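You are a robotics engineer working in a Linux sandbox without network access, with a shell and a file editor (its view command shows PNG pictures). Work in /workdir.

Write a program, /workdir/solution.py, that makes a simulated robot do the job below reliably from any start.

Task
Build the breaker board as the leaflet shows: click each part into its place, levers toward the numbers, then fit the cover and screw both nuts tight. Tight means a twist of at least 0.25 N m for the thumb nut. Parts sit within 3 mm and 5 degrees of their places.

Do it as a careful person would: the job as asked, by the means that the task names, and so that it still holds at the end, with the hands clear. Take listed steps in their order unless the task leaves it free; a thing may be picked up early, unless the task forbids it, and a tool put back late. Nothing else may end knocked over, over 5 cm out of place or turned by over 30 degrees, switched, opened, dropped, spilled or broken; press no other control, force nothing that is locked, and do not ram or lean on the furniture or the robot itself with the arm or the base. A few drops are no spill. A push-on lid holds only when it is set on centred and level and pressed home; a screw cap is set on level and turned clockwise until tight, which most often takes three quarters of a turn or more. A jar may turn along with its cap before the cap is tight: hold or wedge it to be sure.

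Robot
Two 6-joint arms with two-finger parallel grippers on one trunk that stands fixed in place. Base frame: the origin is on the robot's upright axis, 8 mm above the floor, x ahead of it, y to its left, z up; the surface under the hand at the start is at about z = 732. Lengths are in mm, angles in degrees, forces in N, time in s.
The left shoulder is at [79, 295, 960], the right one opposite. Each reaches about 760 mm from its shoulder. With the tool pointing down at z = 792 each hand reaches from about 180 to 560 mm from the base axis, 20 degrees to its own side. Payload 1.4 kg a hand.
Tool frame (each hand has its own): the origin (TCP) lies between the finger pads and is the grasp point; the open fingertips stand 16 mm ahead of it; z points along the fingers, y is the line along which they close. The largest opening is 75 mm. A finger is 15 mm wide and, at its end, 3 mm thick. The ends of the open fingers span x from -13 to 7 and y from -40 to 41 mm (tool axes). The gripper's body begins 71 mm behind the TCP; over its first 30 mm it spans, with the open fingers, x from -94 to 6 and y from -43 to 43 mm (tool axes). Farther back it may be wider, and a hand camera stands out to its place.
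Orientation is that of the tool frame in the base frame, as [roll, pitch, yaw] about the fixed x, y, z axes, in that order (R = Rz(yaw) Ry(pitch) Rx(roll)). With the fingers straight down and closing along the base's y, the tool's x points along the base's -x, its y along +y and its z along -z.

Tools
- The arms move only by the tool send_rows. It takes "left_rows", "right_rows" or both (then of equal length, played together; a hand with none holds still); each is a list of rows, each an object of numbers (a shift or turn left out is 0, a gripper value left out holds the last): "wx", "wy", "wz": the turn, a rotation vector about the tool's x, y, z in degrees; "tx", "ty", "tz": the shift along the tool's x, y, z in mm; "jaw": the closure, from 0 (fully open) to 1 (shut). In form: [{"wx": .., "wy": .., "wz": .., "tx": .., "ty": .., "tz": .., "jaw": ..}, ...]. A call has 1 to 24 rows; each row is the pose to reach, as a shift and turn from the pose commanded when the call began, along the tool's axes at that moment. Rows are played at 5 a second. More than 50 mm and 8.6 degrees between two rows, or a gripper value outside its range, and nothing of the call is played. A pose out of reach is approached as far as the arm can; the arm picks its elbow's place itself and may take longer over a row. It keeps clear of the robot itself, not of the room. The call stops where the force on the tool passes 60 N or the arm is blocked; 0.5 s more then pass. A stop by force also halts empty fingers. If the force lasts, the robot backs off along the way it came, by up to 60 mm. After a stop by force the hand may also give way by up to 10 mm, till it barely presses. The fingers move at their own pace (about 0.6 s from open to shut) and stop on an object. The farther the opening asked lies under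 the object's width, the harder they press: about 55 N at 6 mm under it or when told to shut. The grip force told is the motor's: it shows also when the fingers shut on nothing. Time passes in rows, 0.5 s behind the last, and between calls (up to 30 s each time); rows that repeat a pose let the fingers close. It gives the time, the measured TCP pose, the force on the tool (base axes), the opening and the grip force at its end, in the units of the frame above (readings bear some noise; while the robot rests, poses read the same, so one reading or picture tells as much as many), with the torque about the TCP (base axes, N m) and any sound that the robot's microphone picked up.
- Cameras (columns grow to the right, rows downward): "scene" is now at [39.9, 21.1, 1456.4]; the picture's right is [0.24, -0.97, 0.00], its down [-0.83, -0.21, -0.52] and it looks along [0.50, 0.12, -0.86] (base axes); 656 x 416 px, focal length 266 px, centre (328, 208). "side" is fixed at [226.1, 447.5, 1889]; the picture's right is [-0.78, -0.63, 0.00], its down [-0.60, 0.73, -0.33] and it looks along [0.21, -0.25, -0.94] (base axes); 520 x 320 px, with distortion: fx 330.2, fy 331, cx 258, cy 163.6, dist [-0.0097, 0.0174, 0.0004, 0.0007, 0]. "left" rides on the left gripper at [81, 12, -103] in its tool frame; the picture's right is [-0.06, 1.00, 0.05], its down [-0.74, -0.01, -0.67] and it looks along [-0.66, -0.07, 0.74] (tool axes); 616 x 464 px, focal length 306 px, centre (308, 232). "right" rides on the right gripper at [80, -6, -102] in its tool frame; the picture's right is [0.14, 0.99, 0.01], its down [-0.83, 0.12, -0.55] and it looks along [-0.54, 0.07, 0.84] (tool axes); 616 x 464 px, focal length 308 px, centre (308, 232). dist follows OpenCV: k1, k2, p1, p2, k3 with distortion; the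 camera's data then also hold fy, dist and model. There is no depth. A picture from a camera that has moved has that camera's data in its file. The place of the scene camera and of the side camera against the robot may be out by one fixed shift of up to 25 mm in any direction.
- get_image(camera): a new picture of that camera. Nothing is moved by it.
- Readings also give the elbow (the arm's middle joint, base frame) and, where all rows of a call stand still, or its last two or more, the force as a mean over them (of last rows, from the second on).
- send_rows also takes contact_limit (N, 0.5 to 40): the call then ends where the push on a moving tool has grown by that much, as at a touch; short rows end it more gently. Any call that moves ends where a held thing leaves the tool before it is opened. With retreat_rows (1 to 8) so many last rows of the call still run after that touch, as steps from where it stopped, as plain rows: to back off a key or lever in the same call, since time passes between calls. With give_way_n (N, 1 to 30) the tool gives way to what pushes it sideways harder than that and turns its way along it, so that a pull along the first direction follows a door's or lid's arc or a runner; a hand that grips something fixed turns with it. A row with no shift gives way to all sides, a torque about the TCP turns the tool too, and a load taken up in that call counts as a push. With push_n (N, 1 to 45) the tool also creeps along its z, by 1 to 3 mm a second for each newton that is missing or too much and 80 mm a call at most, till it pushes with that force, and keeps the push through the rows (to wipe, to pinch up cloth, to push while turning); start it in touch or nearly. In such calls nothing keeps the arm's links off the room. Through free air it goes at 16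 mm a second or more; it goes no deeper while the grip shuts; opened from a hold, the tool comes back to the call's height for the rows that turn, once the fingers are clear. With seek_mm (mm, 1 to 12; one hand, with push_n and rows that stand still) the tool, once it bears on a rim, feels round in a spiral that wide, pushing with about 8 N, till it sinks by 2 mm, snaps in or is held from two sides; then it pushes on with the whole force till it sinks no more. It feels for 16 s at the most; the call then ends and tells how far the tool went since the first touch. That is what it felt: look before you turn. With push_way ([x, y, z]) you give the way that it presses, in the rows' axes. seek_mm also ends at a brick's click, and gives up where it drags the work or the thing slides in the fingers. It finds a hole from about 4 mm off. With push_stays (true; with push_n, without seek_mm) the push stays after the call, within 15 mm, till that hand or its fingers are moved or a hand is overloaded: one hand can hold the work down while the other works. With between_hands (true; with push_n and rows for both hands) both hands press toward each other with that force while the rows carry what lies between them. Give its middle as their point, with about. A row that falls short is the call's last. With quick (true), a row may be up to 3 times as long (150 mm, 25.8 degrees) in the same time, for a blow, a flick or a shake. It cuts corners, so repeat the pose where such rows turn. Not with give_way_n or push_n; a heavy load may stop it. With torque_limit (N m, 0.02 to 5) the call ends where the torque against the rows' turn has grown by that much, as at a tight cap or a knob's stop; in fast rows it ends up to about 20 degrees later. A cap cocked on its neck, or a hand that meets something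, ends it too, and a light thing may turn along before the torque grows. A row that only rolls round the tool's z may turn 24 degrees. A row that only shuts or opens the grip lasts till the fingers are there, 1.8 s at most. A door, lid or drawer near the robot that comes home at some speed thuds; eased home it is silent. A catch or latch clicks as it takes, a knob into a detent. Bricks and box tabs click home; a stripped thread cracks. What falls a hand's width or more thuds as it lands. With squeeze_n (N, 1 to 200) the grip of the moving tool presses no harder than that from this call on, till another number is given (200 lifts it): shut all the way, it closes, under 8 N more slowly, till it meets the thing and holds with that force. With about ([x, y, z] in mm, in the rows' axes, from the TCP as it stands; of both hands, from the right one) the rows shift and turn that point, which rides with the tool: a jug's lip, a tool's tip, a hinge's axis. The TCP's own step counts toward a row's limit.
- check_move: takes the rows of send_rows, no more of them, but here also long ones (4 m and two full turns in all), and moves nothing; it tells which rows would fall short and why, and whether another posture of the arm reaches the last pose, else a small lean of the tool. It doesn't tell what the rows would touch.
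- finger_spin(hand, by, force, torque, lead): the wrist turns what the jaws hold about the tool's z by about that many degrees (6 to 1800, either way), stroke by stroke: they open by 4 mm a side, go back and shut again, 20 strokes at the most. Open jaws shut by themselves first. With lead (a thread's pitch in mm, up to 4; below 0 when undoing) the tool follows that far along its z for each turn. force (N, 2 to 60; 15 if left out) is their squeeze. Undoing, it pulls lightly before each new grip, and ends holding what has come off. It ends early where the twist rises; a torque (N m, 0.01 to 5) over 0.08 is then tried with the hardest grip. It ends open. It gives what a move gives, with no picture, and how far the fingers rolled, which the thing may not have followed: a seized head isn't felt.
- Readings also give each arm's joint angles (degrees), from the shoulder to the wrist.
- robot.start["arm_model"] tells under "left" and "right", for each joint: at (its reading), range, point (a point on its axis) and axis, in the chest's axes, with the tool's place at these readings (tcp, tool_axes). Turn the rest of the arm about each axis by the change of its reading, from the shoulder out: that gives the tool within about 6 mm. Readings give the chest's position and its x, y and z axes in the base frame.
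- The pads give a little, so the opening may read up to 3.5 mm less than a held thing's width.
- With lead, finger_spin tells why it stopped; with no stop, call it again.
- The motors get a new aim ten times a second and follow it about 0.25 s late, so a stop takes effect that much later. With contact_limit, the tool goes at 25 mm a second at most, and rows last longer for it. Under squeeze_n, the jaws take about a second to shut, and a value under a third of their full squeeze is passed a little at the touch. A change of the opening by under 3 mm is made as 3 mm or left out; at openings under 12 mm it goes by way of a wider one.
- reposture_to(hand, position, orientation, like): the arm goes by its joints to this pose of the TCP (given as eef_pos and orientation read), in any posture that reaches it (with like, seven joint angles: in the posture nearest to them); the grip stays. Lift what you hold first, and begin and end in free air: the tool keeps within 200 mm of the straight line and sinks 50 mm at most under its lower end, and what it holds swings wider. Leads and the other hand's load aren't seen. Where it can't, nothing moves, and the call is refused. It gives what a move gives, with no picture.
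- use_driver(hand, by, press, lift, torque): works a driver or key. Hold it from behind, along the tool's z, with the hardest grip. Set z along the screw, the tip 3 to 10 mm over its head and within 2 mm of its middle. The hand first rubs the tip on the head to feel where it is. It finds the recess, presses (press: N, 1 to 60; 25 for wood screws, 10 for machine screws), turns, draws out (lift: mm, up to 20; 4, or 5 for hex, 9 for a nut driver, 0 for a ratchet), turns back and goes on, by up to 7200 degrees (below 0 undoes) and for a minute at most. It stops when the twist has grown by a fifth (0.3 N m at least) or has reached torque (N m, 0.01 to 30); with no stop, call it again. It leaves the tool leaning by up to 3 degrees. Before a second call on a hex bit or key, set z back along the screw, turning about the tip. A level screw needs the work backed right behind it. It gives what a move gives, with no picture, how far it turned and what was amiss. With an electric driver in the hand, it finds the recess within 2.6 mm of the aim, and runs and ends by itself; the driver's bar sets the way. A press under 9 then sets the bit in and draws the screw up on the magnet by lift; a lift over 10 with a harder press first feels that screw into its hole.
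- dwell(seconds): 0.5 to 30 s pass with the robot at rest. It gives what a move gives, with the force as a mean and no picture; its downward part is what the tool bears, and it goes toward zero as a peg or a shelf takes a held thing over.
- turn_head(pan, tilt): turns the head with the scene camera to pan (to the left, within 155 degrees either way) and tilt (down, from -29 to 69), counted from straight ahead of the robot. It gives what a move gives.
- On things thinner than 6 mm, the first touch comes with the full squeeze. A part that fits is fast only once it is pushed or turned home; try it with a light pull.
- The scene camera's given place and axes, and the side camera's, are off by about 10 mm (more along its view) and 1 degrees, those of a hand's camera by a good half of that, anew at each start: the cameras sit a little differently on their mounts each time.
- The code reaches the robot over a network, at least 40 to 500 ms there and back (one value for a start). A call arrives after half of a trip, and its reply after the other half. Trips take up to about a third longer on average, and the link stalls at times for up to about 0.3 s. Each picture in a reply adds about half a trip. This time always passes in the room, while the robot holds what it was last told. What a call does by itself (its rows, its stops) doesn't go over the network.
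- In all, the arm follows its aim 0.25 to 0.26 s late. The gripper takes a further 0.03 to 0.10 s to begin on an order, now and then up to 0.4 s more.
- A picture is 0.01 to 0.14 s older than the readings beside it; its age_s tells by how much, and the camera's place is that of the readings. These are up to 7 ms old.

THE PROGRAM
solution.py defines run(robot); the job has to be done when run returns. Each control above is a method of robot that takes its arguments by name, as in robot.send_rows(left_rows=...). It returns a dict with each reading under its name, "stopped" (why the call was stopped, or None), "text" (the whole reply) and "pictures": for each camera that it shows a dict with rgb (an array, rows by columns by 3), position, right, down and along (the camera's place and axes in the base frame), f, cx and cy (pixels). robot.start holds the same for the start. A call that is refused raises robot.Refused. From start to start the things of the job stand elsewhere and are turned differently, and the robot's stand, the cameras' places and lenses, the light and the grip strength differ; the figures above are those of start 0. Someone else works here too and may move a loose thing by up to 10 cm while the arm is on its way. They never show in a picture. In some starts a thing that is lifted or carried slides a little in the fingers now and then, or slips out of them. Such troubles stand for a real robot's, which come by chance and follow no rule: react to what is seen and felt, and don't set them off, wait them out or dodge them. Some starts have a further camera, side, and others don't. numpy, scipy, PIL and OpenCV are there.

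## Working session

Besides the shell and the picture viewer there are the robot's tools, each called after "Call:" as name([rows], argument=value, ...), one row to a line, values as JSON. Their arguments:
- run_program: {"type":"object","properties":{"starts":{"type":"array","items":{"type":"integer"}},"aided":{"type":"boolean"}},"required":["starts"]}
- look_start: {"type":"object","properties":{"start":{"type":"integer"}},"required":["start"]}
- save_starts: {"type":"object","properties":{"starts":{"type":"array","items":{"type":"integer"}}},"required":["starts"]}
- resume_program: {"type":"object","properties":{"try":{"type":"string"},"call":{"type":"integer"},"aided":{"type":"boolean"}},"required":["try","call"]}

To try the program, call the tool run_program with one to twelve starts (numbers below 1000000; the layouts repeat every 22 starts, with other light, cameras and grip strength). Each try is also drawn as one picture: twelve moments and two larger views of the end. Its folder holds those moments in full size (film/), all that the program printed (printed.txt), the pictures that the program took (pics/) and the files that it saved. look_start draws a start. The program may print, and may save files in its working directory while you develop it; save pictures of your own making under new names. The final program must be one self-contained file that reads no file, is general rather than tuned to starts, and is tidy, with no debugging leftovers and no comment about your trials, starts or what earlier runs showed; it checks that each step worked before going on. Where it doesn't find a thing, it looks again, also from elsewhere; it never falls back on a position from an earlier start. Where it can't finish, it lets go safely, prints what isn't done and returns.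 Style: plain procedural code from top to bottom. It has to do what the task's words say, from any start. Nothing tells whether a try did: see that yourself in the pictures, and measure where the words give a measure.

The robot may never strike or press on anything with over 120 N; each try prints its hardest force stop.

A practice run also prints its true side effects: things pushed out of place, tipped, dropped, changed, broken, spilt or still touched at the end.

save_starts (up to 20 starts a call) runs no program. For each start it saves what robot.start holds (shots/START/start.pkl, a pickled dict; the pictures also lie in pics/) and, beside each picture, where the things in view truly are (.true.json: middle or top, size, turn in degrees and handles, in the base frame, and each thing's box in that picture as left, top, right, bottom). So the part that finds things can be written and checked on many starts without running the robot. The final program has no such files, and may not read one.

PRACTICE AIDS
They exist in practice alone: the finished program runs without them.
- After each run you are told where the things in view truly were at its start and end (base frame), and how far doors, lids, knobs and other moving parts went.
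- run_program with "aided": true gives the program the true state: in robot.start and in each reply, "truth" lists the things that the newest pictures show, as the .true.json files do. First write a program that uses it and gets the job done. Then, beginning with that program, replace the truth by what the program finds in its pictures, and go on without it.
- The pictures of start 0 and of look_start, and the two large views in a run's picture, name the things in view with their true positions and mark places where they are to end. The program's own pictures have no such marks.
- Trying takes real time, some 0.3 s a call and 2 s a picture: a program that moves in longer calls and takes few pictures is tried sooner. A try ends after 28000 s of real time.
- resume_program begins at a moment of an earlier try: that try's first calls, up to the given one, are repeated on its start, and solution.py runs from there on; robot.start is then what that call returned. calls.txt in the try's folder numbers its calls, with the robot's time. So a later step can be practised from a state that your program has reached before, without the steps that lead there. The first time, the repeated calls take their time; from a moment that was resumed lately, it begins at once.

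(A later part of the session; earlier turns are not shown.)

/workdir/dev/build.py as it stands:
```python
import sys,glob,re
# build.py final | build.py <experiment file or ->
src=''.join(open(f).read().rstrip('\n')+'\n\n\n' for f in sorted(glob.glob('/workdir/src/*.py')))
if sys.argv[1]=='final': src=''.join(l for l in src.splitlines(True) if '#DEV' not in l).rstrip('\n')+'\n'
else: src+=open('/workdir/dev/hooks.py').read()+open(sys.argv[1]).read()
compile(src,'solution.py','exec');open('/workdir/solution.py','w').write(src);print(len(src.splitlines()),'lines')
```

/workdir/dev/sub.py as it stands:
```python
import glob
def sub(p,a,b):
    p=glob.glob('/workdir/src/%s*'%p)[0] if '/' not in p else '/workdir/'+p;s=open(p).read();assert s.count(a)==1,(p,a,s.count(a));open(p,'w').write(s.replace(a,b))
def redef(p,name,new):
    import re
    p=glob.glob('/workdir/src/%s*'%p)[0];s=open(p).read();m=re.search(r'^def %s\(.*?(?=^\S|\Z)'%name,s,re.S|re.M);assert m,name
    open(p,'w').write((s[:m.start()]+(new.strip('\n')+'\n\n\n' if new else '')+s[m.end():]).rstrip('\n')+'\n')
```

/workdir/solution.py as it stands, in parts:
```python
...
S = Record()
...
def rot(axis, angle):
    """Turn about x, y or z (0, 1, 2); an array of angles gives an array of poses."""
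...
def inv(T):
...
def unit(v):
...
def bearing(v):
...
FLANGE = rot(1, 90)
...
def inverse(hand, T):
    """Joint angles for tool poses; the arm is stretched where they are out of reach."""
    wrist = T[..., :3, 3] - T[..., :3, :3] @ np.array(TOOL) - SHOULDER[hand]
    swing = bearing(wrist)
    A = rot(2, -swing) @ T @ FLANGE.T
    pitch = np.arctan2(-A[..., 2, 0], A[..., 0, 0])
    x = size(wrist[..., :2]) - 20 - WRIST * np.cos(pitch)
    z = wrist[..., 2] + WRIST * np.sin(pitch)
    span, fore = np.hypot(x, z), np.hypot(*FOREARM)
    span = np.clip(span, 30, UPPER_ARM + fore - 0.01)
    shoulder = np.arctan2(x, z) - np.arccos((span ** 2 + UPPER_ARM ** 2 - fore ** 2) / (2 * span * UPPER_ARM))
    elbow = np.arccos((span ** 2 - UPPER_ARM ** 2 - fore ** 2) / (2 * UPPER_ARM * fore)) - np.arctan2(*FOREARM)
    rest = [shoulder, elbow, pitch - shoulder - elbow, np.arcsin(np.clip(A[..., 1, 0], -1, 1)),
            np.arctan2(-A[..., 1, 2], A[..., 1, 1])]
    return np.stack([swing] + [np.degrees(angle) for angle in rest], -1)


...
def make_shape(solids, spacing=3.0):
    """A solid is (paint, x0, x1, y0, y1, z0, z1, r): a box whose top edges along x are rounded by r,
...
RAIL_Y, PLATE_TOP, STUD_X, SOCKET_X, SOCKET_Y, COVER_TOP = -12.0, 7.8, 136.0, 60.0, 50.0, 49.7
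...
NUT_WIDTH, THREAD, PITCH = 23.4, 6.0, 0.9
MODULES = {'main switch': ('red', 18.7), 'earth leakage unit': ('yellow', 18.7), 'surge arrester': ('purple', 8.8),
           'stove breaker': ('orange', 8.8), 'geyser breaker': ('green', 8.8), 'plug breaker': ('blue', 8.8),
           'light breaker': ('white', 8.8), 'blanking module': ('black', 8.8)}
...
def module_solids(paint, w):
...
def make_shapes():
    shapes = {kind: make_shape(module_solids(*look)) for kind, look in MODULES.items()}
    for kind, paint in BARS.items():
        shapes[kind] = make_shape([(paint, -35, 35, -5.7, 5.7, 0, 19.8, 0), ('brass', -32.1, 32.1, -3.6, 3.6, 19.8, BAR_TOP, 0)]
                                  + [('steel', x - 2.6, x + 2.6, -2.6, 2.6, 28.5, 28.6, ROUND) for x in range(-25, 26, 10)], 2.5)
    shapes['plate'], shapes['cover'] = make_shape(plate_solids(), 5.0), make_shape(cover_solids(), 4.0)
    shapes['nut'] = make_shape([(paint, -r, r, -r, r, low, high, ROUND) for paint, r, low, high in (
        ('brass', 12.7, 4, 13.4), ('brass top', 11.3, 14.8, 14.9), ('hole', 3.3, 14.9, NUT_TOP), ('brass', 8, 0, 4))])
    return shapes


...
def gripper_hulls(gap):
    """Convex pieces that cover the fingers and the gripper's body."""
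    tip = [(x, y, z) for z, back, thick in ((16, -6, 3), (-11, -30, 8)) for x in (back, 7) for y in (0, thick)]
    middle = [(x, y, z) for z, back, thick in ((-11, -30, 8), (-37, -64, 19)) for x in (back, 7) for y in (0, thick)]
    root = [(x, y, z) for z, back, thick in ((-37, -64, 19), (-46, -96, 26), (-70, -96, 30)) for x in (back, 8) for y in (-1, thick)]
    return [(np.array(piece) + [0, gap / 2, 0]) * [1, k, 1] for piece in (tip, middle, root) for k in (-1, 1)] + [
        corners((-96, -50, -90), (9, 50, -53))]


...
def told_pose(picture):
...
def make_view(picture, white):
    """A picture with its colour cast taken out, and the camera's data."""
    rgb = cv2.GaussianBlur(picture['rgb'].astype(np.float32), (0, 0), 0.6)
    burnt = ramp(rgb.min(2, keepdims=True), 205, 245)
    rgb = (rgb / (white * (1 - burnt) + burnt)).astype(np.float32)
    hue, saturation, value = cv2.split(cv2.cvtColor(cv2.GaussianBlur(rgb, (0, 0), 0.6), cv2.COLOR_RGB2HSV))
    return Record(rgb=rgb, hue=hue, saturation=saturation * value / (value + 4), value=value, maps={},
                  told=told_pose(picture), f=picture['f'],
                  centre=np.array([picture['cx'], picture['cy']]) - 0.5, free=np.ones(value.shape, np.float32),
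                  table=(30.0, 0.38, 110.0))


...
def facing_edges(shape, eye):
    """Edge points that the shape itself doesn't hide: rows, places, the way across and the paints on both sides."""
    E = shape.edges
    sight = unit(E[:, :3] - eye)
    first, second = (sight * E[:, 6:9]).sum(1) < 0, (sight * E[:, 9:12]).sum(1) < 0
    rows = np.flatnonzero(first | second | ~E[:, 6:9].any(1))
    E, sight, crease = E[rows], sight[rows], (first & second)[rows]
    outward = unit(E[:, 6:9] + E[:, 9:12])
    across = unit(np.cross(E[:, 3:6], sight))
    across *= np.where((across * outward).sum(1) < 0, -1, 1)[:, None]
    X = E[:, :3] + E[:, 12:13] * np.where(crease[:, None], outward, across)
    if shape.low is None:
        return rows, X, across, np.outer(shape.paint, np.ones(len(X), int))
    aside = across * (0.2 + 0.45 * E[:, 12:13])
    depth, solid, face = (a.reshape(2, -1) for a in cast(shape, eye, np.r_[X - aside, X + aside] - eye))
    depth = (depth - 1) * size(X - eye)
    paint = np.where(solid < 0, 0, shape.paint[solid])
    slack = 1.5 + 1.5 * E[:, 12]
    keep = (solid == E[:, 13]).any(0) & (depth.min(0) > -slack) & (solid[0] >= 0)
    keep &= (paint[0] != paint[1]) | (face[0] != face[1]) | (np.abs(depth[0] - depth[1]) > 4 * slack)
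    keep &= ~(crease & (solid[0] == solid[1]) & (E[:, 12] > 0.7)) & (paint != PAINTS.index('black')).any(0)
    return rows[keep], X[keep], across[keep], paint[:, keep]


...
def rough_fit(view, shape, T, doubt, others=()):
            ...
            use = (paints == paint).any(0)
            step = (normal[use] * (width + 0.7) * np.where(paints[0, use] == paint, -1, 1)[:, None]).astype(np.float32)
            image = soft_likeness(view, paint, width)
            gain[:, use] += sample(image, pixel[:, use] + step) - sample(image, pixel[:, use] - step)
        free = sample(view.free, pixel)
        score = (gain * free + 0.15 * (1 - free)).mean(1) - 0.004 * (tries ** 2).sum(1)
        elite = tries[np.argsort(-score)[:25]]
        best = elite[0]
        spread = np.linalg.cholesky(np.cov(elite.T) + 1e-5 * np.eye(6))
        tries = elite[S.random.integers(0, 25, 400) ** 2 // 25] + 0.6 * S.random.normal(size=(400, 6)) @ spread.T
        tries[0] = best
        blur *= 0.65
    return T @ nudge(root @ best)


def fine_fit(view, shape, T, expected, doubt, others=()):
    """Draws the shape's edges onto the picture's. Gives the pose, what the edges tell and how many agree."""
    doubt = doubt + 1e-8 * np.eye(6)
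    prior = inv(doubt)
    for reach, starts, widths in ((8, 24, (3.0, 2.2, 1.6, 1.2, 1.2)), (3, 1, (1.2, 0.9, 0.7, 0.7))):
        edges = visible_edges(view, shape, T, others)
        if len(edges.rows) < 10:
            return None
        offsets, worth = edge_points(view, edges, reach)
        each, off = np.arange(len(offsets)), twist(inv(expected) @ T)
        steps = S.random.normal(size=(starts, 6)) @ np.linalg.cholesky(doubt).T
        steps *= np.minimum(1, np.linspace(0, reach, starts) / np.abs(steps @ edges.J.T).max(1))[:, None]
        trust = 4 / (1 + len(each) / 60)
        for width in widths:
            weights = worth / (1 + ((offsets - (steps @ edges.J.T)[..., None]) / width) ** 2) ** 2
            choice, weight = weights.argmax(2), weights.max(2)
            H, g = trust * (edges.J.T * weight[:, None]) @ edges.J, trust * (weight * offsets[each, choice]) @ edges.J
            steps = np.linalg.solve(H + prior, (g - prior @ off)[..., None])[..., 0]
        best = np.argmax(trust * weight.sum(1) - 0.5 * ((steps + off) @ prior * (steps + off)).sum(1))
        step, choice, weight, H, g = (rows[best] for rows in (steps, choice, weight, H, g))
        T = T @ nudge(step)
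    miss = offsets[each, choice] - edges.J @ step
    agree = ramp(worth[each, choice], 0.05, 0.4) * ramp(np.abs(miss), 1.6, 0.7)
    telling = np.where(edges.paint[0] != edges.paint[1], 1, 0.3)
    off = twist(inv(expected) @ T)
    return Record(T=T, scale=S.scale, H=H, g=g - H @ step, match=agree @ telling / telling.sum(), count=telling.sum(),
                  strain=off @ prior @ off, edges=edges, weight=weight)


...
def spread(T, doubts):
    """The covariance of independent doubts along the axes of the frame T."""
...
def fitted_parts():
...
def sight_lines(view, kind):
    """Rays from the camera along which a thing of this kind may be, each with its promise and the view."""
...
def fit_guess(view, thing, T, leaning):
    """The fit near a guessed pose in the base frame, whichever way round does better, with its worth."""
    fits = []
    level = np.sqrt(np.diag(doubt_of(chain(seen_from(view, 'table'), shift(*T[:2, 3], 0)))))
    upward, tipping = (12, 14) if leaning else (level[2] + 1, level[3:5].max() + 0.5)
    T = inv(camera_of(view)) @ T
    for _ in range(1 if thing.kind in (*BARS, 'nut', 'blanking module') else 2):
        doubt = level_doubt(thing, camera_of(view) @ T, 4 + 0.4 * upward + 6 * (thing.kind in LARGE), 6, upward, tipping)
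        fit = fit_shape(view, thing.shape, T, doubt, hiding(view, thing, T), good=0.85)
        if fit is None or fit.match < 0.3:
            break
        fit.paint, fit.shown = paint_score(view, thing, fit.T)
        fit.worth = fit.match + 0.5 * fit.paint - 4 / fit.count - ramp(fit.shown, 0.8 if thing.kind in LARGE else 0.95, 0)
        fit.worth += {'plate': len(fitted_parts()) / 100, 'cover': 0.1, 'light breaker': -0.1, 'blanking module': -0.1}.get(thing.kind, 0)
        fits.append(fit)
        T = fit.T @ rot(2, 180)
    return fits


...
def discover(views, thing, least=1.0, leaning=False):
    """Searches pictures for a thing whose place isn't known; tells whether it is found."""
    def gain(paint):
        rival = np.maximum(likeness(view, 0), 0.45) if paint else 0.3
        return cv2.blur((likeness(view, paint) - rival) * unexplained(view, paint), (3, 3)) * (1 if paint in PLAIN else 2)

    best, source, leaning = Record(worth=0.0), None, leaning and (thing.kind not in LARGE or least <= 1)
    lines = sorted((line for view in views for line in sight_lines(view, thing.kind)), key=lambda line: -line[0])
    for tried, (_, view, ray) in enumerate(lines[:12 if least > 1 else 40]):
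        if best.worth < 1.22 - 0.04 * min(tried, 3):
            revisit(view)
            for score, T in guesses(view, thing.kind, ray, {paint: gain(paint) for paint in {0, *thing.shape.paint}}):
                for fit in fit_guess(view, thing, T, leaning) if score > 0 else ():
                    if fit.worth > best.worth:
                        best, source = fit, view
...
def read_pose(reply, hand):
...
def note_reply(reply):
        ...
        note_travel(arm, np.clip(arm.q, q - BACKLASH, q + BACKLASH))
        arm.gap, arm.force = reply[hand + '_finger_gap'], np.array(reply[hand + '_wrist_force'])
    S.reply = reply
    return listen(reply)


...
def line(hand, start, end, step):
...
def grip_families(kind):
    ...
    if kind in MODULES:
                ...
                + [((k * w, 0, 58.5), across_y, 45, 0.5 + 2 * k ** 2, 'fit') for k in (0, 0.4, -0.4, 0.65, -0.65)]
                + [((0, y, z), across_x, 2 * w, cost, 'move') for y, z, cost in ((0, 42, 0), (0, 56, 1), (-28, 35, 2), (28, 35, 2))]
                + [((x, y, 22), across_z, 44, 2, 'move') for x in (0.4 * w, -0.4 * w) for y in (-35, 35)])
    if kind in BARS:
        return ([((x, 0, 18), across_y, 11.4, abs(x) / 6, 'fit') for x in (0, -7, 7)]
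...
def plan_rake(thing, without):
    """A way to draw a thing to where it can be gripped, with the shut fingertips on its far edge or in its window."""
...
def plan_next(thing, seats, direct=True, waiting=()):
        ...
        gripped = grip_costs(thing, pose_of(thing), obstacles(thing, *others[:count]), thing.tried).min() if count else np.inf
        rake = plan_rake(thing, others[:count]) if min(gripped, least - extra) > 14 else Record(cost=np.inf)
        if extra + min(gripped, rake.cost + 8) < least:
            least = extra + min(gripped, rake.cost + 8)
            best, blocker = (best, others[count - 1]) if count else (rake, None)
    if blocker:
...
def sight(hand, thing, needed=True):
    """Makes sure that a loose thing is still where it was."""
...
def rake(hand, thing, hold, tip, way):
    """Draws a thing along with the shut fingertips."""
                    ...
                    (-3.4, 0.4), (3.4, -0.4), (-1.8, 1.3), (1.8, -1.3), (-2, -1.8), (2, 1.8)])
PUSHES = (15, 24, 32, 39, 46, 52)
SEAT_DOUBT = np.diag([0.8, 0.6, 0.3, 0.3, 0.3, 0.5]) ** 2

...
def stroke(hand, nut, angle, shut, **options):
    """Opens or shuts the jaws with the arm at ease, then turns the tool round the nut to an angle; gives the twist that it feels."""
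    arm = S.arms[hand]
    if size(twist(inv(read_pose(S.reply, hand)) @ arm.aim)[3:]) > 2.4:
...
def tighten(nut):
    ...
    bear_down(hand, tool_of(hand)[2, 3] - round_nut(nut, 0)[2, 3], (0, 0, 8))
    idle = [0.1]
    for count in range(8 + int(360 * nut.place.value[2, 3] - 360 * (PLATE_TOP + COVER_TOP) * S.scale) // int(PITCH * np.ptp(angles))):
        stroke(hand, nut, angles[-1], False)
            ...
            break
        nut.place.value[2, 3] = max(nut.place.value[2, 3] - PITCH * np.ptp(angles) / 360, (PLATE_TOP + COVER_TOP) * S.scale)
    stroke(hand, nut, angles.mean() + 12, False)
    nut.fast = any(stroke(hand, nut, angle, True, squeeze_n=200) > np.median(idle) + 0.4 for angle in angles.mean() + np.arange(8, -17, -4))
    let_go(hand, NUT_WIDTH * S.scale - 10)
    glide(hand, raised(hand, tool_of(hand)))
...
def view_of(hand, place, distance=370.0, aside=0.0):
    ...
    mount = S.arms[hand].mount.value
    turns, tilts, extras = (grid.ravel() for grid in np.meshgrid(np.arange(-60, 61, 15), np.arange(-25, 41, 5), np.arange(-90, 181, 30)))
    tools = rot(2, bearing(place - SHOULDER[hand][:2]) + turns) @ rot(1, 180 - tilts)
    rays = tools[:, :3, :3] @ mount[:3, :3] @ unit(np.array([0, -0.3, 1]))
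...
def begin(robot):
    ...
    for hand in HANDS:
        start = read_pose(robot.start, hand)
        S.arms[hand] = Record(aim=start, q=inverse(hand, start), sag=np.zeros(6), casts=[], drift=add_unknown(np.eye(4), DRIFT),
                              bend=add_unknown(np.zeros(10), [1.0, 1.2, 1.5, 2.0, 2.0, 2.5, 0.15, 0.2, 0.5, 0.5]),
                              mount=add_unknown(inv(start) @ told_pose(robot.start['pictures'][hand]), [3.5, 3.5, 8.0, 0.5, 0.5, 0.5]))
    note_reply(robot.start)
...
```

```bash
cd /workdir && cat > /tmp/ed.py <<'EOF'
exec(open('/workdir/dev/sub.py').read())
sub('30',"""                  told=told_pose(picture), f=picture['f'],
                  centre=np.array([picture['cx'], picture['cy']]) - 0.5, free=np.ones(value.shape, np.float32),
                  table=(30.0, 0.38, 110.0))""","""                  f=picture['f'], centre=np.array([picture['cx'], picture['cy']]) - 0.5,
                  free=np.ones(value.shape, np.float32), table=(30.0, 0.38, 110.0))""")
sub('30',"strain=off @ prior @ off, edges=edges, weight=weight)","strain=off @ prior @ off)")
sub('30',"""    sight = unit(E[:, :3] - eye)
    first, second = (sight * E[:, 6:9]).sum(1) < 0, (sight * E[:, 9:12]).sum(1) < 0""","""    rays = unit(E[:, :3] - eye)
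    first, second = (rays * E[:, 6:9]).sum(1) < 0, (rays * E[:, 9:12]).sum(1) < 0""")
sub('30',"E, sight, crease = E[rows], sight[rows], (first & second)[rows]","E, rays, crease = E[rows], rays[rows], (first & second)[rows]")
sub('30',"across = unit(np.cross(E[:, 3:6], sight))","across = unit(np.cross(E[:, 3:6], rays))")
sub('50',"""        arm.gap, arm.force = reply[hand + '_finger_gap'], np.array(reply[hand + '_wrist_force'])
""","""        arm.gap = reply[hand + '_finger_gap']
        arm.force = np.array(reply[hand + '_wrist_force'])  #DEV
""")
sub('10',"""    swing = bearing(wrist)
    A = rot(2, -swing) @ T @ FLANGE.T""","""    heading = bearing(wrist)
    A = rot(2, -heading) @ T @ FLANGE.T""")
sub('10',"np.stack([swing] + [np.degrees","np.stack([heading] + [np.degrees")
sub('25',"make_shape(module_solids(*look)) for kind, look in MODULES.items()}","make_shape(module_solids(paint, w)) for kind, (paint, w) in MODULES.items()}")
sub('25',"""    tip = [(x, y, z) for z, back, thick in ((16, -6, 3), (-11, -30, 8)) for x in (back, 7) for y in (0, thick)]
    middle = [(x, y, z) for z, back, thick in ((-11, -30, 8), (-37, -64, 19)) for x in (back, 7) for y in (0, thick)]
    root = [(x, y, z) for z, back, thick in ((-37, -64, 19), (-46, -96, 26), (-70, -96, 30)) for x in (back, 8) for y in (-1, thick)]
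""","""    tip = [(x, y, z) for z, back, thick in ((16, -6, 3), (-11, -30, 8)) for x in (back, 7) for y in (0, thick)]
    middle = [(x, y, z) for z, back, thick in ((-11, -30, 8), (-37, -64, 19)) for x in (back, 7) for y in (0, thick)]
    root = [(x, y, z) for z, back, thick in ((-37, -64, 19), (-46, -96, 26), (-70, -96, 30))
            for x in (back, 8) for y in (-1, thick)]
""")
sub('30',"        spread = np.linalg.cholesky(","        scatter = np.linalg.cholesky(")
sub('30',"@ spread.T","@ scatter.T")
sub('45',"lines = sorted((line for view in views for line in sight_lines(view, thing.kind)), key=lambda line: -line[0])","lines = sorted((ray for view in views for ray in sight_lines(view, thing.kind)), key=lambda ray: -ray[0])")
sub('45',"""        fit.worth += {'plate': len(fitted_parts()) / 100, 'cover': 0.1, 'light breaker': -0.1, 'blanking module': -0.1}.get(thing.kind, 0)
""","""        favour = {'plate': len(fitted_parts()) / 100, 'cover': 0.1, 'light breaker': -0.1, 'blanking module': -0.1}
        fit.worth += favour.get(thing.kind, 0)
""")
sub('60',"""        rake = plan_rake(thing, others[:count]) if min(gripped, least - extra) > 14 else Record(cost=np.inf)
        if extra + min(gripped, rake.cost + 8) < least:
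            least = extra + min(gripped, rake.cost + 8)
            best, blocker = (best, others[count - 1]) if count else (rake, None)""","""        raked = plan_rake(thing, others[:count]) if min(gripped, least - extra) > 14 else Record(cost=np.inf)
        if extra + min(gripped, raked.cost + 8) < least:
            least = extra + min(gripped, raked.cost + 8)
            best, blocker = (best, others[count - 1]) if count else (raked, None)""")
sub('60',"""                + [((0, y, z), across_x, 2 * w, cost, 'move') for y, z, cost in ((0, 42, 0), (0, 56, 1), (-28, 35, 2), (28, 35, 2))]
""","""                + [((0, y, z), across_x, 2 * w, cost, 'move')
                   for y, z, cost in ((0, 42, 0), (0, 56, 1), (-28, 35, 2), (28, 35, 2))]
""")
sub('75','''    """Opens or shuts the jaws with the arm at ease, then turns the tool round the nut to an angle; gives the twist that it feels."""''',
'''    """Opens or shuts the jaws with the arm at ease, then turns the tool round the nut to an angle;
    gives the twist that it feels."""''')
sub('75',"""    idle = [0.1]
    for count in range(8 + int(360 * nut.place.value[2, 3] - 360 * (PLATE_TOP + COVER_TOP) * S.scale) // int(PITCH * np.ptp(angles))):""",
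"""    idle, bottom, gain = [0.1], (PLATE_TOP + COVER_TOP) * S.scale, PITCH * np.ptp(angles) / 360
    for count in range(8 + int((nut.place.value[2, 3] - bottom) / gain)):""")
sub('75',"max(nut.place.value[2, 3] - PITCH * np.ptp(angles) / 360, (PLATE_TOP + COVER_TOP) * S.scale)","max(nut.place.value[2, 3] - gain, bottom)")
sub('75',"""    nut.fast = any(stroke(hand, nut, angle, True, squeeze_n=200) > np.median(idle) + 0.4 for angle in angles.mean() + np.arange(8, -17, -4))
""","""    nut.fast = any(stroke(hand, nut, angle, True, squeeze_n=200) > np.median(idle) + TIGHT
                   for angle in angles.mean() + np.arange(8, -17, -4))
""")
sub('75',"PUSHES = (15, 24, 32, 39, 46, 52)\n","PUSHES, TIGHT = (15, 24, 32, 39, 46, 52), 0.4\n")
sub('78',"""    turns, tilts, extras = (grid.ravel() for grid in np.meshgrid(np.arange(-60, 61, 15), np.arange(-25, 41, 5), np.arange(-90, 181, 30)))
""","""    grids = np.meshgrid(np.arange(-60, 61, 15), np.arange(-25, 41, 5), np.arange(-90, 181, 30))
    turns, tilts, extras = (grid.ravel() for grid in grids)
""")
sub('90',"""        start = read_pose(robot.start, hand)
""","""        start, camera = read_pose(robot.start, hand), told_pose(robot.start['pictures'][hand])
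""")
sub('90',"inv(start) @ told_pose(robot.start['pictures'][hand]), [3.5","inv(start) @ camera, [3.5")
EOF
python3 /tmp/ed.py; sed -n 12,18p dev/hooks.py; python3 dev/build.py final; python3 dev/chk.py; diff -r /tmp/src_before_tidy src | grep -c '^[<>]'; grep -n "log(\|checkpoint\|Spy\|DEV\|\bD\.\|truth\|open(" solution.py
```

```text
    T[:3,3]=t['centre']-T[:3,:3]@sh.middle*S.scale;T[2,3]-=carry(T,sh.box*S.scale)[:,2].min();return T
def note_fit(view,thing,fit,found):
    if fit is None: log('    fit',D.pics,thing.kind,None);return
    log('    fit',D.pics,thing.kind,'OK' if found else 'no','m%.2f n%d s%.1f'%(fit.match,fit.count,fit.strain),np.round(twist(inv(seen_from(view,thing)[0])@fit.T),1))
    with open('fits.pkl','ab') as f: pickle.dump((D.pics,thing.kind,found,fit.edges.pixel.astype('f4'),fit.weight.astype('f2')),f)
class Spy:
    def __init__(s,r): s.r=r;s.start=r.start;s.Refused=r.Refused
2335 lines
unused top ['run']
unread fields {'number'}
longest 130 over 130: 0 []
70
```

```bash
cd /workdir && sed -i "/with open('fits.pkl','ab')/d" dev/hooks.py && cp solution.py /tmp/final_v1.py && md5sum solution.py && python3 -c "
import random
random.seed(5)
L=list(range(22));random.shuffle(L);L.remove(11)
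print([(22*random.randrange(100,45000)+l,l) for l in L])"
```

```text
37e687ef404b33bb0f9fbc3510d96525  solution.py
[(590676, 20), (405164, 12), (264722, 18), (563705, 21), (232307, 9), (105921, 13), (202272, 4), (893118, 6), (892433, 3), (643559, 15), (184871, 5), (192853, 1), (4754, 2), (9873, 17), (304182, 10), (312869, 7), (241332, 14), (242220, 0), (419314, 16), (454418, 8), (288967, 19)]
```

Call:
run_program(starts=[880033,590676,405164,264722,563705,232307])

```text
start 880033: the program ran to its end; ended at 2906 s after 1502 calls; force stops 0; side effects: none; picture: runs/039_start880033/film.png
truly, at the start (base frame, mm): breaker board back plate middle [561.0, 131.0, 769.0], turned -85.0 degrees; breaker board cover middle [689.0, 450.0, 768.0], turned -107.0 degrees; main switch middle [456.0, 587.0, 754.0], turned -74.0 degrees; earth leakage unit middle [388.0, 53.0, 754.0], turned -122.0 degrees; surge arrester middle [544.0, 405.0, 770.0], turned 56.0 degrees; stove circuit breaker middle [592.0, -153.0, 770.0], turned 46.0 degrees; geyser circuit breaker middle [450.0, -317.0, 770.0], turned -81.0 degrees; plug circuit breaker middle [602.0, -102.0, 770.0], turned -120.0 degrees; plug circuit breaker middle [498.0, 357.0, 770.0], turned 94.0 degrees; light circuit breaker middle [502.0, -390.0, 770.0], turned -129.0 degrees; light circuit breaker middle [667.0, -272.0, 770.0], turned 54.0 degrees; blanking module middle [381.0, 448.0, 744.0], turned 26.0 degrees; neutral bar middle [351.0, -81.0, 742.0], turned -91.0 degrees; earth bar middle [474.0, -96.0, 742.0], turned -112.0 degrees; thumb nut middle [394.0, -170.0, 743.0], turned -36.0 degrees; thumb nut middle [447.0, 257.0, 743.0], turned 62.0 degrees
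truly, at the end (base frame, mm): breaker board back plate middle [403.0, 4.0, 769.0], turned -91.0 degrees; breaker board cover middle [403.0, 4.0, 774.0], turned -91.0 degrees; main switch middle [394.0, 98.0, 777.0], turned -91.0 degrees; earth leakage unit middle [393.0, 60.0, 777.0], turned -91.0 degrees; surge arrester middle [392.0, 32.0, 777.0], turned -91.0 degrees; stove circuit breaker middle [392.0, 13.0, 777.0], turned -91.0 degrees; geyser circuit breaker middle [392.0, -6.0, 777.0], turned -91.0 degrees; plug circuit breaker middle [391.0, -43.0, 777.0], turned -91.0 degrees; plug circuit breaker middle [392.0, -24.0, 777.0], turned -91.0 degrees; light circuit breaker middle [391.0, -62.0, 777.0], turned -91.0 degrees; light circuit breaker middle [391.0, -81.0, 777.0], turned -91.0 degrees; blanking module middle [390.0, -100.0, 773.0], turned 89.0 degrees; neutral bar middle [451.0, 59.0, 755.0], turned -91.0 degrees; earth bar middle [449.0, -54.0, 755.0], turned 89.0 degrees; thumb nut middle [390.0, -124.0, 796.0], turned -117.0 degrees; thumb nut middle [394.0, 131.0, 796.0], turned -19.0 degrees
The board is built.

start 590676: the program ran to its end; ended at 2488 s after 1342 calls; force stops 0; side effects: none; picture: runs/039_start590676/film.png
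truly, at the start (base frame, mm): breaker board back plate middle [585.0, -99.0, 782.0], turned -116.0 degrees; breaker board cover middle [681.0, 226.0, 780.0], turned -111.0 degrees; main switch middle [370.0, 211.0, 765.0], turned -7.0 degrees; earth leakage unit middle [692.0, -478.0, 765.0], turned -139.0 degrees; surge arrester middle [443.0, -327.0, 783.0], turned 35.0 degrees; stove circuit breaker middle [474.0, 210.0, 783.0], turned -96.0 degrees; geyser circuit breaker middle [436.0, -388.0, 783.0], turned 39.0 degrees; plug circuit breaker middle [483.0, -505.0, 783.0], turned 101.0 degrees; plug circuit breaker middle [493.0, 150.0, 783.0], turned 83.0 degrees; light circuit breaker middle [563.0, -301.0, 783.0], turned 86.0 degrees; light circuit breaker middle [536.0, -434.0, 783.0], turned 88.0 degrees; blanking module middle [469.0, 282.0, 754.0], turned 77.0 degrees; neutral bar middle [328.0, -46.0, 751.0], turned -146.0 degrees; earth bar middle [447.0, 57.0, 751.0], turned 127.0 degrees; thumb nut middle [436.0, -91.0, 753.0], turned 45.0 degrees; thumb nut middle [401.0, 395.0, 753.0], turned -154.0 degrees
truly, at the end (base frame, mm): breaker board back plate middle [357.0, -17.0, 782.0], turned -89.0 degrees; breaker board cover middle [356.0, -18.0, 787.0], turned -89.0 degrees; main switch middle [342.0, 87.0, 791.0], turned -89.0 degrees; earth leakage unit middle [343.0, 45.0, 791.0], turned -89.0 degrees; surge arrester middle [344.0, 14.0, 791.0], turned -89.0 degrees; stove circuit breaker middle [344.0, -7.0, 791.0], turned -89.0 degrees; geyser circuit breaker middle [344.0, -28.0, 791.0], turned -89.0 degrees; plug circuit breaker middle [345.0, -48.0, 791.0], turned -89.0 degrees; plug circuit breaker middle [345.0, -69.0, 791.0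], turned -89.0 degrees; light circuit breaker middle [346.0, -111.0, 791.0], turned -89.0 degrees; light circuit breaker middle [345.0, -90.0, 791.0], turned -89.0 degrees; blanking module middle [346.0, -131.0, 786.0], turned 91.0 degrees; neutral bar middle [407.0, 46.0, 766.0], turned 91.0 degrees; earth bar middle [410.0, -78.0, 766.0], turned 91.0 degrees; thumb nut middle [347.0, -158.0, 811.0], turned 16.0 degrees; thumb nut middle [342.0, 124.0, 811.0], turned -26.0 degrees
The board is built.

start 405164: the program ran to its end; ended at 2319 s after 1346 calls; force stops 0; side effects: none; picture: runs/039_start405164/film.png
truly, at the start (base frame, mm): breaker board back plate middle [519.0, 165.0, 782.0], turned -81.0 degrees; breaker board cover middle [522.0, 530.0, 780.0], turned 83.0 degrees; main switch middle [307.0, 582.0, 765.0], turned 13.0 degrees; earth leakage unit middle [425.0, -286.0, 765.0], turned 12.0 degrees; surge arrester middle [687.0, -221.0, 783.0], turned -62.0 degrees; stove circuit breaker middle [348.0, 379.0, 783.0], turned 127.0 degrees; geyser circuit breaker middle [570.0, -153.0, 783.0], turned -45.0 degrees; plug circuit breaker middle [259.0, 273.0, 783.0], turned 98.0 degrees; plug circuit breaker middle [541.0, -63.0, 783.0], turned 139.0 degrees; light circuit breaker middle [593.0, -358.0, 783.0], turned 113.0 degrees; light circuit breaker middle [560.0, -234.0, 783.0], turned -108.0 degrees; blanking module middle [245.0, 377.0, 754.0], turned 153.0 degrees; neutral bar middle [378.0, 122.0, 751.0], turned -37.0 degrees; earth bar middle [349.0, 274.0, 751.0], turned 119.0 degrees; thumb nut middle [443.0, -132.0, 753.0], turned -109.0 degrees; thumb nut middle [373.0, -20.0, 753.0], turned 164.0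 degrees
truly, at the end (base frame, mm): breaker board back plate middle [349.0, 25.0, 782.0], turned -81.0 degrees; breaker board cover middle [349.0, 26.0, 787.0], turned -82.0 degrees; main switch middle [321.0, 127.0, 791.0], turned -81.0 degrees; earth leakage unit middle [327.0, 85.0, 791.0], turned -81.0 degrees; surge arrester middle [332.0, 54.0, 791.0], turned -81.0 degrees; stove circuit breaker middle [335.0, 34.0, 791.0], turned -82.0 degrees; geyser circuit breaker middle [338.0, 13.0, 791.0], turned -81.0 degrees; plug circuit breaker middle [344.0, -29.0, 791.0], turned -82.0 degrees; plug circuit breaker middle [341.0, -8.0, 791.0], turned -82.0 degrees; light circuit breaker middle [350.0, -70.0, 791.0], turned -82.0 degrees; light circuit breaker middle [347.0, -49.0, 791.0], turned -82.0 degrees; blanking module middle [353.0, -90.0, 786.0], turned 98.0 degrees; neutral bar middle [391.0, 95.0, 766.0], turned 98.0 degrees; earth bar middle [410.0, -29.0, 766.0], turned -81.0 degrees; thumb nut middle [357.0, -118.0, 811.0], turned 59.0 degrees; thumb nut middle [315.0, 164.0, 811.0], turned -50.0 degrees
The board is built.

start 264722: the program ran to its end; ended at 2271 s after 1379 calls; force stops 0; side effects: none; picture: runs/039_start264722/film.png
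truly, at the start (base frame, mm): breaker board back plate middle [528.0, -106.0, 786.0], turned -92.0 degrees; breaker board cover middle [732.0, 274.0, 785.0], turned 75.0 degrees; main switch middle [256.0, -332.0, 769.0], turned -161.0 degrees; earth leakage unit middle [462.0, 315.0, 769.0], turned 123.0 degrees; surge arrester middle [392.0, -437.0, 787.0], turned -144.0 degrees; stove circuit breaker middle [452.0, -368.0, 787.0], turned -123.0 degrees; geyser circuit breaker middle [433.0, -303.0, 787.0], turned -107.0 degrees; plug circuit breaker middle [466.0, -575.0, 787.0], turned -131.0 degrees; plug circuit breaker middle [481.0, 201.0, 787.0], turned -106.0 degrees; light circuit breaker middle [555.0, 136.0, 787.0], turned -107.0 degrees; light circuit breaker middle [548.0, -555.0, 787.0], turned -104.0 degrees; blanking module middle [419.0, 128.0, 758.0], turned 62.0 degrees; neutral bar middle [390.0, -84.0, 755.0], turned -95.0 degrees; earth bar middle [303.0, -181.0, 755.0], turned -59.0 degrees; thumb nut middle [318.0, -20.0, 756.0], turned -13.0 degrees; thumb nut middle [398.0, 50.0, 756.0], turned -159.0 degrees
truly, at the end (base frame, mm): breaker board back plate middle [365.0, 9.0, 786.0], turned -86.0 degrees; breaker board cover middle [365.0, 10.0, 791.0], turned -87.0 degrees; main switch middle [346.0, 114.0, 795.0], turned -87.0 degrees; earth leakage unit middle [348.0, 72.0, 795.0], turned -87.0 degrees; surge arrester middle [350.0, 40.0, 795.0], turned -87.0 degrees; stove circuit breaker middle [352.0, 19.0, 795.0], turned -87.0 degrees; geyser circuit breaker middle [353.0, -3.0, 795.0], turned -87.0 degrees; plug circuit breaker middle [356.0, -45.0, 795.0], turned -87.0 degrees; plug circuit breaker middle [354.0,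 -24.0, 795.0], turned -86.0 degrees; light circuit breaker middle [358.0, -88.0, 795.0], turned -86.0 degrees; light circuit breaker middle [357.0, -66.0, 795.0], turned -87.0 degrees; blanking module middle [359.0, -109.0, 791.0], turned 94.0 degrees; neutral bar middle [414.0, 76.0, 770.0], turned 94.0 degrees; earth bar middle [422.0, -52.0, 770.0], turned 94.0 degrees; thumb nut middle [361.0, -136.0, 816.0], turned 23.0 degrees; thumb nut middle [343.0, 153.0, 816.0], turned -59.0 degrees
The board is built.

start 563705: the program ran to its end; ended at 2053 s after 1314 calls; force stops 0; side effects: none; picture: runs/039_start563705/film.png
truly, at the start (base frame, mm): breaker board back plate middle [605.0, 108.0, 780.0], turned -70.0 degrees; breaker board cover middle [696.0, 473.0, 778.0], turned -93.0 degrees; main switch middle [463.0, 531.0, 764.0], turned -58.0 degrees; earth leakage unit middle [472.0, -407.0, 764.0], turned -158.0 degrees; surge arrester middle [585.0, -87.0, 781.0], turned -96.0 degrees; stove circuit breaker middle [492.0, -173.0, 781.0], turned 114.0 degrees; geyser circuit breaker middle [508.0, -284.0, 781.0], turned 61.0 degrees; plug circuit breaker middle [472.0, -124.0, 781.0], turned -93.0 degrees; plug circuit breaker middle [550.0, 409.0, 781.0], turned -92.0 degrees; light circuit breaker middle [506.0, 354.0, 781.0], turned -110.0 degrees; light circuit breaker middle [641.0, -172.0, 781.0], turned -69.0 degrees; blanking module middle [304.0, 179.0, 755.0], turned -126.0 degrees; neutral bar middle [389.0, 50.0, 752.0], turned -80.0 degrees; earth bar middle [401.0, 163.0, 752.0], turned 43.0 degrees; thumb nut middle [357.0, -57.0, 754.0], turned 166.0 degrees; thumb nut middle [553.0, 485.0, 754.0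], turned -159.0 degrees
truly, at the end (base frame, mm): breaker board back plate middle [357.0, 46.0, 780.0], turned -81.0 degrees; breaker board cover middle [357.0, 47.0, 784.0], turned -81.0 degrees; main switch middle [331.0, 136.0, 788.0], turned -81.0 degrees; earth leakage unit middle [337.0, 99.0, 788.0], turned -81.0 degrees; surge arrester middle [341.0, 72.0, 788.0], turned -81.0 degrees; stove circuit breaker middle [344.0, 53.0, 788.0], turned -81.0 degrees; geyser circuit breaker middle [347.0, 35.0, 788.0], turned -81.0 degrees; plug circuit breaker middle [350.0, 17.0, 788.0], turned -81.0 degrees; plug circuit breaker middle [353.0, -1.0, 788.0], turned -81.0 degrees; light circuit breaker middle [356.0, -20.0, 788.0], turned -81.0 degrees; light circuit breaker middle [359.0, -38.0, 788.0], turned -81.0 degrees; blanking module middle [362.0, -56.0, 784.0], turned -81.0 degrees; neutral bar middle [394.0, 109.0, 766.0], turned 99.0 degrees; earth bar middle [411.0, -1.0, 766.0], turned 99.0 degrees; thumb nut middle [366.0, -80.0, 806.0], turned -47.0 degrees; thumb nut middle [325.0, 169.0, 806.0], turned 89.0 degrees
The board is built.

start 232307: the program ran to its end; ended at 4302 s after 2022 calls; force stops 0; side effects: nb nut0 on the floor; picture: runs/039_start232307/film.png
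truly, at the start (base frame, mm): breaker board back plate middle [545.0, -39.0, 779.0], turned -90.0 degrees; breaker board cover middle [812.0, 286.0, 777.0], turned 166.0 degrees; main switch middle [382.0, 387.0, 761.0], turned 127.0 degrees; earth leakage unit middle [379.0, -351.0, 761.0], turned 121.0 degrees; surge arrester middle [671.0, -449.0, 780.0], turned 81.0 degrees; stove circuit breaker middle [558.0, -392.0, 780.0], turned -102.0 degrees; geyser circuit breaker middle [521.0, 302.0, 780.0], turned 84.0 degrees; plug circuit breaker middle [509.0, -244.0, 780.0], turned -107.0 degrees; plug circuit breaker middle [527.0, -562.0, 780.0], turned -85.0 degrees; light circuit breaker middle [524.0, 161.0, 780.0], turned -86.0 degrees; light circuit breaker middle [500.0, -477.0, 780.0], turned -100.0 degrees; blanking module middle [652.0, 463.0, 750.0], turned -28.0 degrees; neutral bar middle [394.0, -146.0, 747.0], turned -25.0 degrees; earth bar middle [377.0, 26.0, 747.0], turned 7.0 degrees; thumb nut middle [654.0, -661.0, 749.0], turned -175.0 degrees; thumb nut middle [293.0, -117.0, 749.0], turned -36.0 degrees
truly, at the end (base frame, mm): breaker board back plate middle [357.0, 6.0, 779.0], turned -78.0 degrees; breaker board cover middle [356.0, 5.0, 784.0], turned -78.0 degrees; main switch middle [322.0, 109.0, 788.0], turned -78.0 degrees; earth leakage unit middle [331.0, 66.0, 788.0], turned -78.0 degrees; surge arrester middle [338.0, 35.0, 788.0], turned -78.0 degrees; stove circuit breaker middle [342.0, 14.0, 788.0], turned -78.0 degrees; geyser circuit breaker middle [346.0, -7.0, 788.0], turned -78.0 degrees; plug circuit breaker middle [351.0, -28.0, 788.0], turned -78.0 degrees; plug circuit breaker middle [355.0, -49.0,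 788.0], turned -78.0 degrees; light circuit breaker middle [360.0, -70.0, 788.0], turned -79.0 degrees; light circuit breaker middle [364.0, -91.0, 788.0], turned -78.0 degrees; blanking module middle [369.0, -112.0, 783.0], turned -78.0 degrees; neutral bar middle [396.0, 80.0, 762.0], turned 102.0 degrees; earth bar middle [423.0, -46.0, 762.0], turned -78.0 degrees; thumb nut middle [642.0, -1029.0, 9.0], turned -158.0 degrees; thumb nut middle [375.0, -140.0, 809.0], turned 79.0 degrees
Giving up: can't find the nut.
Not done: nut.
```

```bash
cd /workdir; ls runs/039_start232307 | head; wc -l runs/039_start232307/calls.txt; grep -n -i "left the tool\|thud" runs/039_start232307/calls.txt | cut -c1-260; head -3 runs/039_start232307/calls.txt | cut -c1-400; cat dev/calls.py
```

```text
calls.txt
film
film.png
pics
printed.txt
solution.py
2022 runs/039_start232307/calls.txt
1 3.1 s send_rows
2 5.9 s send_rows
3 6.4 s get_image
exec(open('/workdir/dev/lib.py').read())
run,h,a,b=sys.argv[1],sys.argv[2],int(sys.argv[3]),int(sys.argv[4])
for c in stream(rundir(run)+'/calls.pkl'):
    if a<=c['n']<=b:
        r=c['reply'];rows=c['args'].get(h+'_rows');aim=c['aim'][h]
        if rows: x=rows[-1];aim=aim@nudge(np.array([x.get(k,0.) for k in('tx','ty','tz','wx','wy','wz')]))
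        q=inverse(h,read_pose(r,h));print(c['n'],c['name'][:4],len(rows or[]),'q',q.round(1),'lag',(inverse(h,aim)-q).round(1),'F',r[h+'_wrist_force'],r[h+'_torque'],r[h+'_finger_gap'],(r['stopped'] or '')[:40],r['text'].partition('heard')[2][:20].split('\n')[0])
```

View /workdir/runs/039_start232307/film.png

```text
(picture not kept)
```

```bash
cd /workdir && ls runs/039_start232307/pics | wc -l; ls runs/039_start232307/pics | sed -n '1,4p;$p'; awk '$2>1780 && $2<2450' runs/039_start232307/calls.txt | awk '{printf "%s:%s:%s ",$1,int($2),substr($4,1,3)}' | cut -c1-6000; cat dev/mont.py; ls runs/039_start232307/film
```

```text
1312
000_left.json
000_left.png
000_right.json
000_right.png
999_right.png
889:1782:sen 890:1782:get 891:1785:sen 892:1786:sen 893:1788:sen 894:1790:sen 895:1790:get 896:1792:sen 897:1794:sen 898:1796:sen 899:1797:sen 900:1798:get 901:1800:sen 902:1801:sen 903:1803:sen 904:1804:sen 905:1805:get 906:1807:sen 907:1808:sen 908:1810:sen 909:1812:sen 910:1814:sen 911:1816:sen 912:1816:get 913:1818:sen 914:1820:sen 915:1821:get 916:1823:sen 917:1825:sen 918:1827:sen 919:1830:sen 920:1831:sen 921:1833:sen 922:1835:sen 923:1835:get 924:1842:sen 925:1844:sen 926:1848:sen 927:1849:get 928:1851:sen 929:1851:get 930:1854:sen 931:1854:get 932:1856:sen 933:1858:sen 934:1859:sen 935:1862:sen 936:1863:sen 937:1865:sen 938:1868:sen 939:1868:get 940:1873:sen 941:1874:get 942:1877:sen 943:1878:get 944:1880:sen 945:1881:sen 946:1882:get 947:1884:sen 948:1884:get 949:1887:sen 950:1889:sen 951:1889:get 952:1891:sen 953:1893:sen 954:1895:sen 955:1897:sen 956:1899:sen 957:1900:sen 958:1902:sen 959:1903:get 960:1910:sen 961:1914:sen 962:1914:get 963:1917:sen 964:1918:get 965:1920:sen 966:1921:sen 967:1924:sen 968:1924:get 969:1926:sen 970:1928:sen 971:1929:sen 972:1931:sen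 973:1933:sen 974:1935:sen 975:1938:sen 976:1938:get 977:1944:sen 978:1946:sen 979:1946:get 980:1949:sen 981:1950:get 982:1952:sen 983:1953:sen 984:1955:sen 985:1957:sen 986:1958:sen 987:1960:sen 988:1961:get 989:1963:sen 990:1969:sen 991:1973:sen 992:1973:get 993:1976:sen 994:1977:get 995:1979:sen 996:1980:get 997:1982:sen 998:1984:sen 999:1986:sen 1000:1987:sen 1001:1990:sen 1002:1991:get 1003:1997:sen 1004:1998:get 1005:2001:sen 1006:2001:get 1007:2003:sen 1008:2005:sen 1009:2007:sen 1010:2009:sen 1011:2010:sen 1012:2012:sen 1013:2013:get 1014:2015:sen 1015:2018:sen 1016:2019:get 1017:2021:sen 1018:2022:get 1019:2024:sen 1020:2025:get 1021:2027:sen 1022:2029:sen 1023:2030:sen 1024:2032:sen 1025:2035:sen 1026:2036:get 1027:2042:sen 1028:2045:sen 1029:2046:get 1030:2047:sen 1031:2051:sen 1032:2051:get 1033:2053:sen 1034:2055:sen 1035:2056:sen 1036:2058:sen 1037:2059:get 1038:2060:sen 1039:2062:sen 1040:2064:sen 1041:2064:get 1042:2067:sen 1043:2068:sen 1044:2069:get 1045:2071:sen 1046:2073:sen 1047:2074:sen 1048:2076:sen 1049:2078:sen 1050:2078:get 1051:2085:sen 1052:2089:sen 1053:2089:get 1054:2092:sen 1055:2092:get 1056:2096:sen 1057:2096:get 1058:2098:sen 1059:2100:sen 1060:2102:sen 1061:2104:sen 1062:2109:sen 1063:2111:sen 1064:2113:sen 1065:2114:sen 1066:2117:sen 1067:2118:get 1068:2124:sen 1069:2125:sen 1070:2129:sen 1071:2129:get 1072:2132:sen 1073:2132:get 1074:2134:sen 1075:2135:get 1076:2137:sen 1077:2139:sen 1078:2140:sen 1079:2143:sen 1080:2144:get 1081:2150:sen 1082:2150:get 1083:2154:sen 1084:2154:get 1085:2157:sen 1086:2158:sen 1087:2160:sen 1088:2162:sen 1089:2162:get 1090:2165:sen 1091:2166:sen 1092:2168:sen 1093:2169:sen 1094:2170:get 1095:2172:sen 1096:2174:sen 1097:2174:get 1098:2177:sen 1099:2179:sen 1100:2180:get 1101:2183:sen 1102:2185:sen 1103:2186:sen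 1104:2187:get 1105:2189:sen 1106:2191:sen 1107:2193:sen 1108:2194:get 1109:2204:sen 1110:2205:sen 1111:2209:sen 1112:2210:get 1113:2212:sen 1114:2213:sen 1115:2215:sen 1116:2216:rep 1117:2218:sen 1118:2219:sen 1119:2221:sen 1120:2222:rep 1121:2226:sen 1122:2227:get 1123:2231:sen 1124:2231:get 1125:2236:sen 1126:2237:get 1127:2242:sen 1128:2242:get 1129:2247:sen 1130:2247:get 1131:2251:sen 1132:2251:get 1133:2254:sen 1134:2255:get 1135:2259:sen 1136:2259:get 1137:2262:sen 1138:2263:get 1139:2266:sen 1140:2266:get 1141:2270:sen 1142:2270:get 1143:2274:sen 1144:2275:get 1145:2278:sen 1146:2279:get 1147:2282:sen 1148:2283:get 1149:2286:sen 1150:2287:get 1151:2290:sen 1152:2291:get 1153:2295:sen 1154:2295:get 1155:2298:sen 1156:2299:get 1157:2302:sen 1158:2302:get 1159:2315:sen 1160:2318:sen 1161:2318:get 1162:2322:sen 1163:2322:get 1164:2324:sen 1165:2326:sen 1166:2328:sen 1167:2330:sen 1168:2330:get 1169:2332:sen 1170:2334:sen 1171:2336:sen 1172:2337:sen 1173:2340:sen 1174:2341:get 1175:2348:sen 1176:2352:sen 1177:2352:get 1178:2355:sen 1179:2355:get 1180:2357:sen 1181:2359:sen 1182:2360:get 1183:2362:sen 1184:2364:sen 1185:2364:get 1186:2366:sen 1187:2368:sen 1188:2370:sen 1189:2370:get 1190:2376:sen 1191:2379:sen 1192:2380:get 1193:2382:sen 1194:2384:sen 1195:2385:sen 1196:2388:sen 1197:2390:sen 1198:2390:get 1199:2393:sen 1200:2395:sen 1201:2397:sen 1202:2399:sen 1203:2402:sen 1204:2403:sen 1205:2406:sen 1206:2409:sen 1207:2411:sen 1208:2414:sen 1209:2415:sen 1210:2417:sen 1211:2419:sen 1212:2422:sen 1213:2424:sen 1214:2426:sen 1215:2429:sen 1216:2432:sen 1217:2433:sen 1218:2436:sen 1219:2439:sen 1220:2441:sen 1221:2444:sen 1222:2446:sen 1223:2448:sen 
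import sys,cv2,numpy as np
# usage: mont.py out cols scale [rot] files...
out,cols,sc=sys.argv[1],int(sys.argv[2]),float(sys.argv[3]); fs=sys.argv[4:]
rot=fs[0]=='rot'
if rot: fs=fs[1:]
ims=[]
for f in fs:
    im=cv2.imread(f)
    if rot and ('left' in f or 'right' in f): im=im[::-1,::-1].copy()
    im=cv2.resize(im,None,fx=sc,fy=sc,interpolation=cv2.INTER_AREA if sc<1 else cv2.INTER_CUBIC)
    cv2.putText(im,f.split('/')[-1][:-4],(4,14),0,0.5,(0,255,255),1); ims.append(im)
H=max(i.shape[0] for i in ims);W=max(i.shape[1] for i in ims)
M=np.zeros((H*((len(ims)+cols-1)//cols),W*cols,3),np.uint8)
for k,i in enumerate(ims): M[k//cols*H:k//cols*H+i.shape[0],k%cols*W:k%cols*W+i.shape[1]]=i
cv2.imwrite(out,M)
00_0s.png
01_123s.png
02_204s.png
03_404s.png
04_773s.png
05_1062s.png
06_1453s.png
07_1789s.png
08_2447s.png
09_3338s.png
10_3706s.png
11_4302s.png
```

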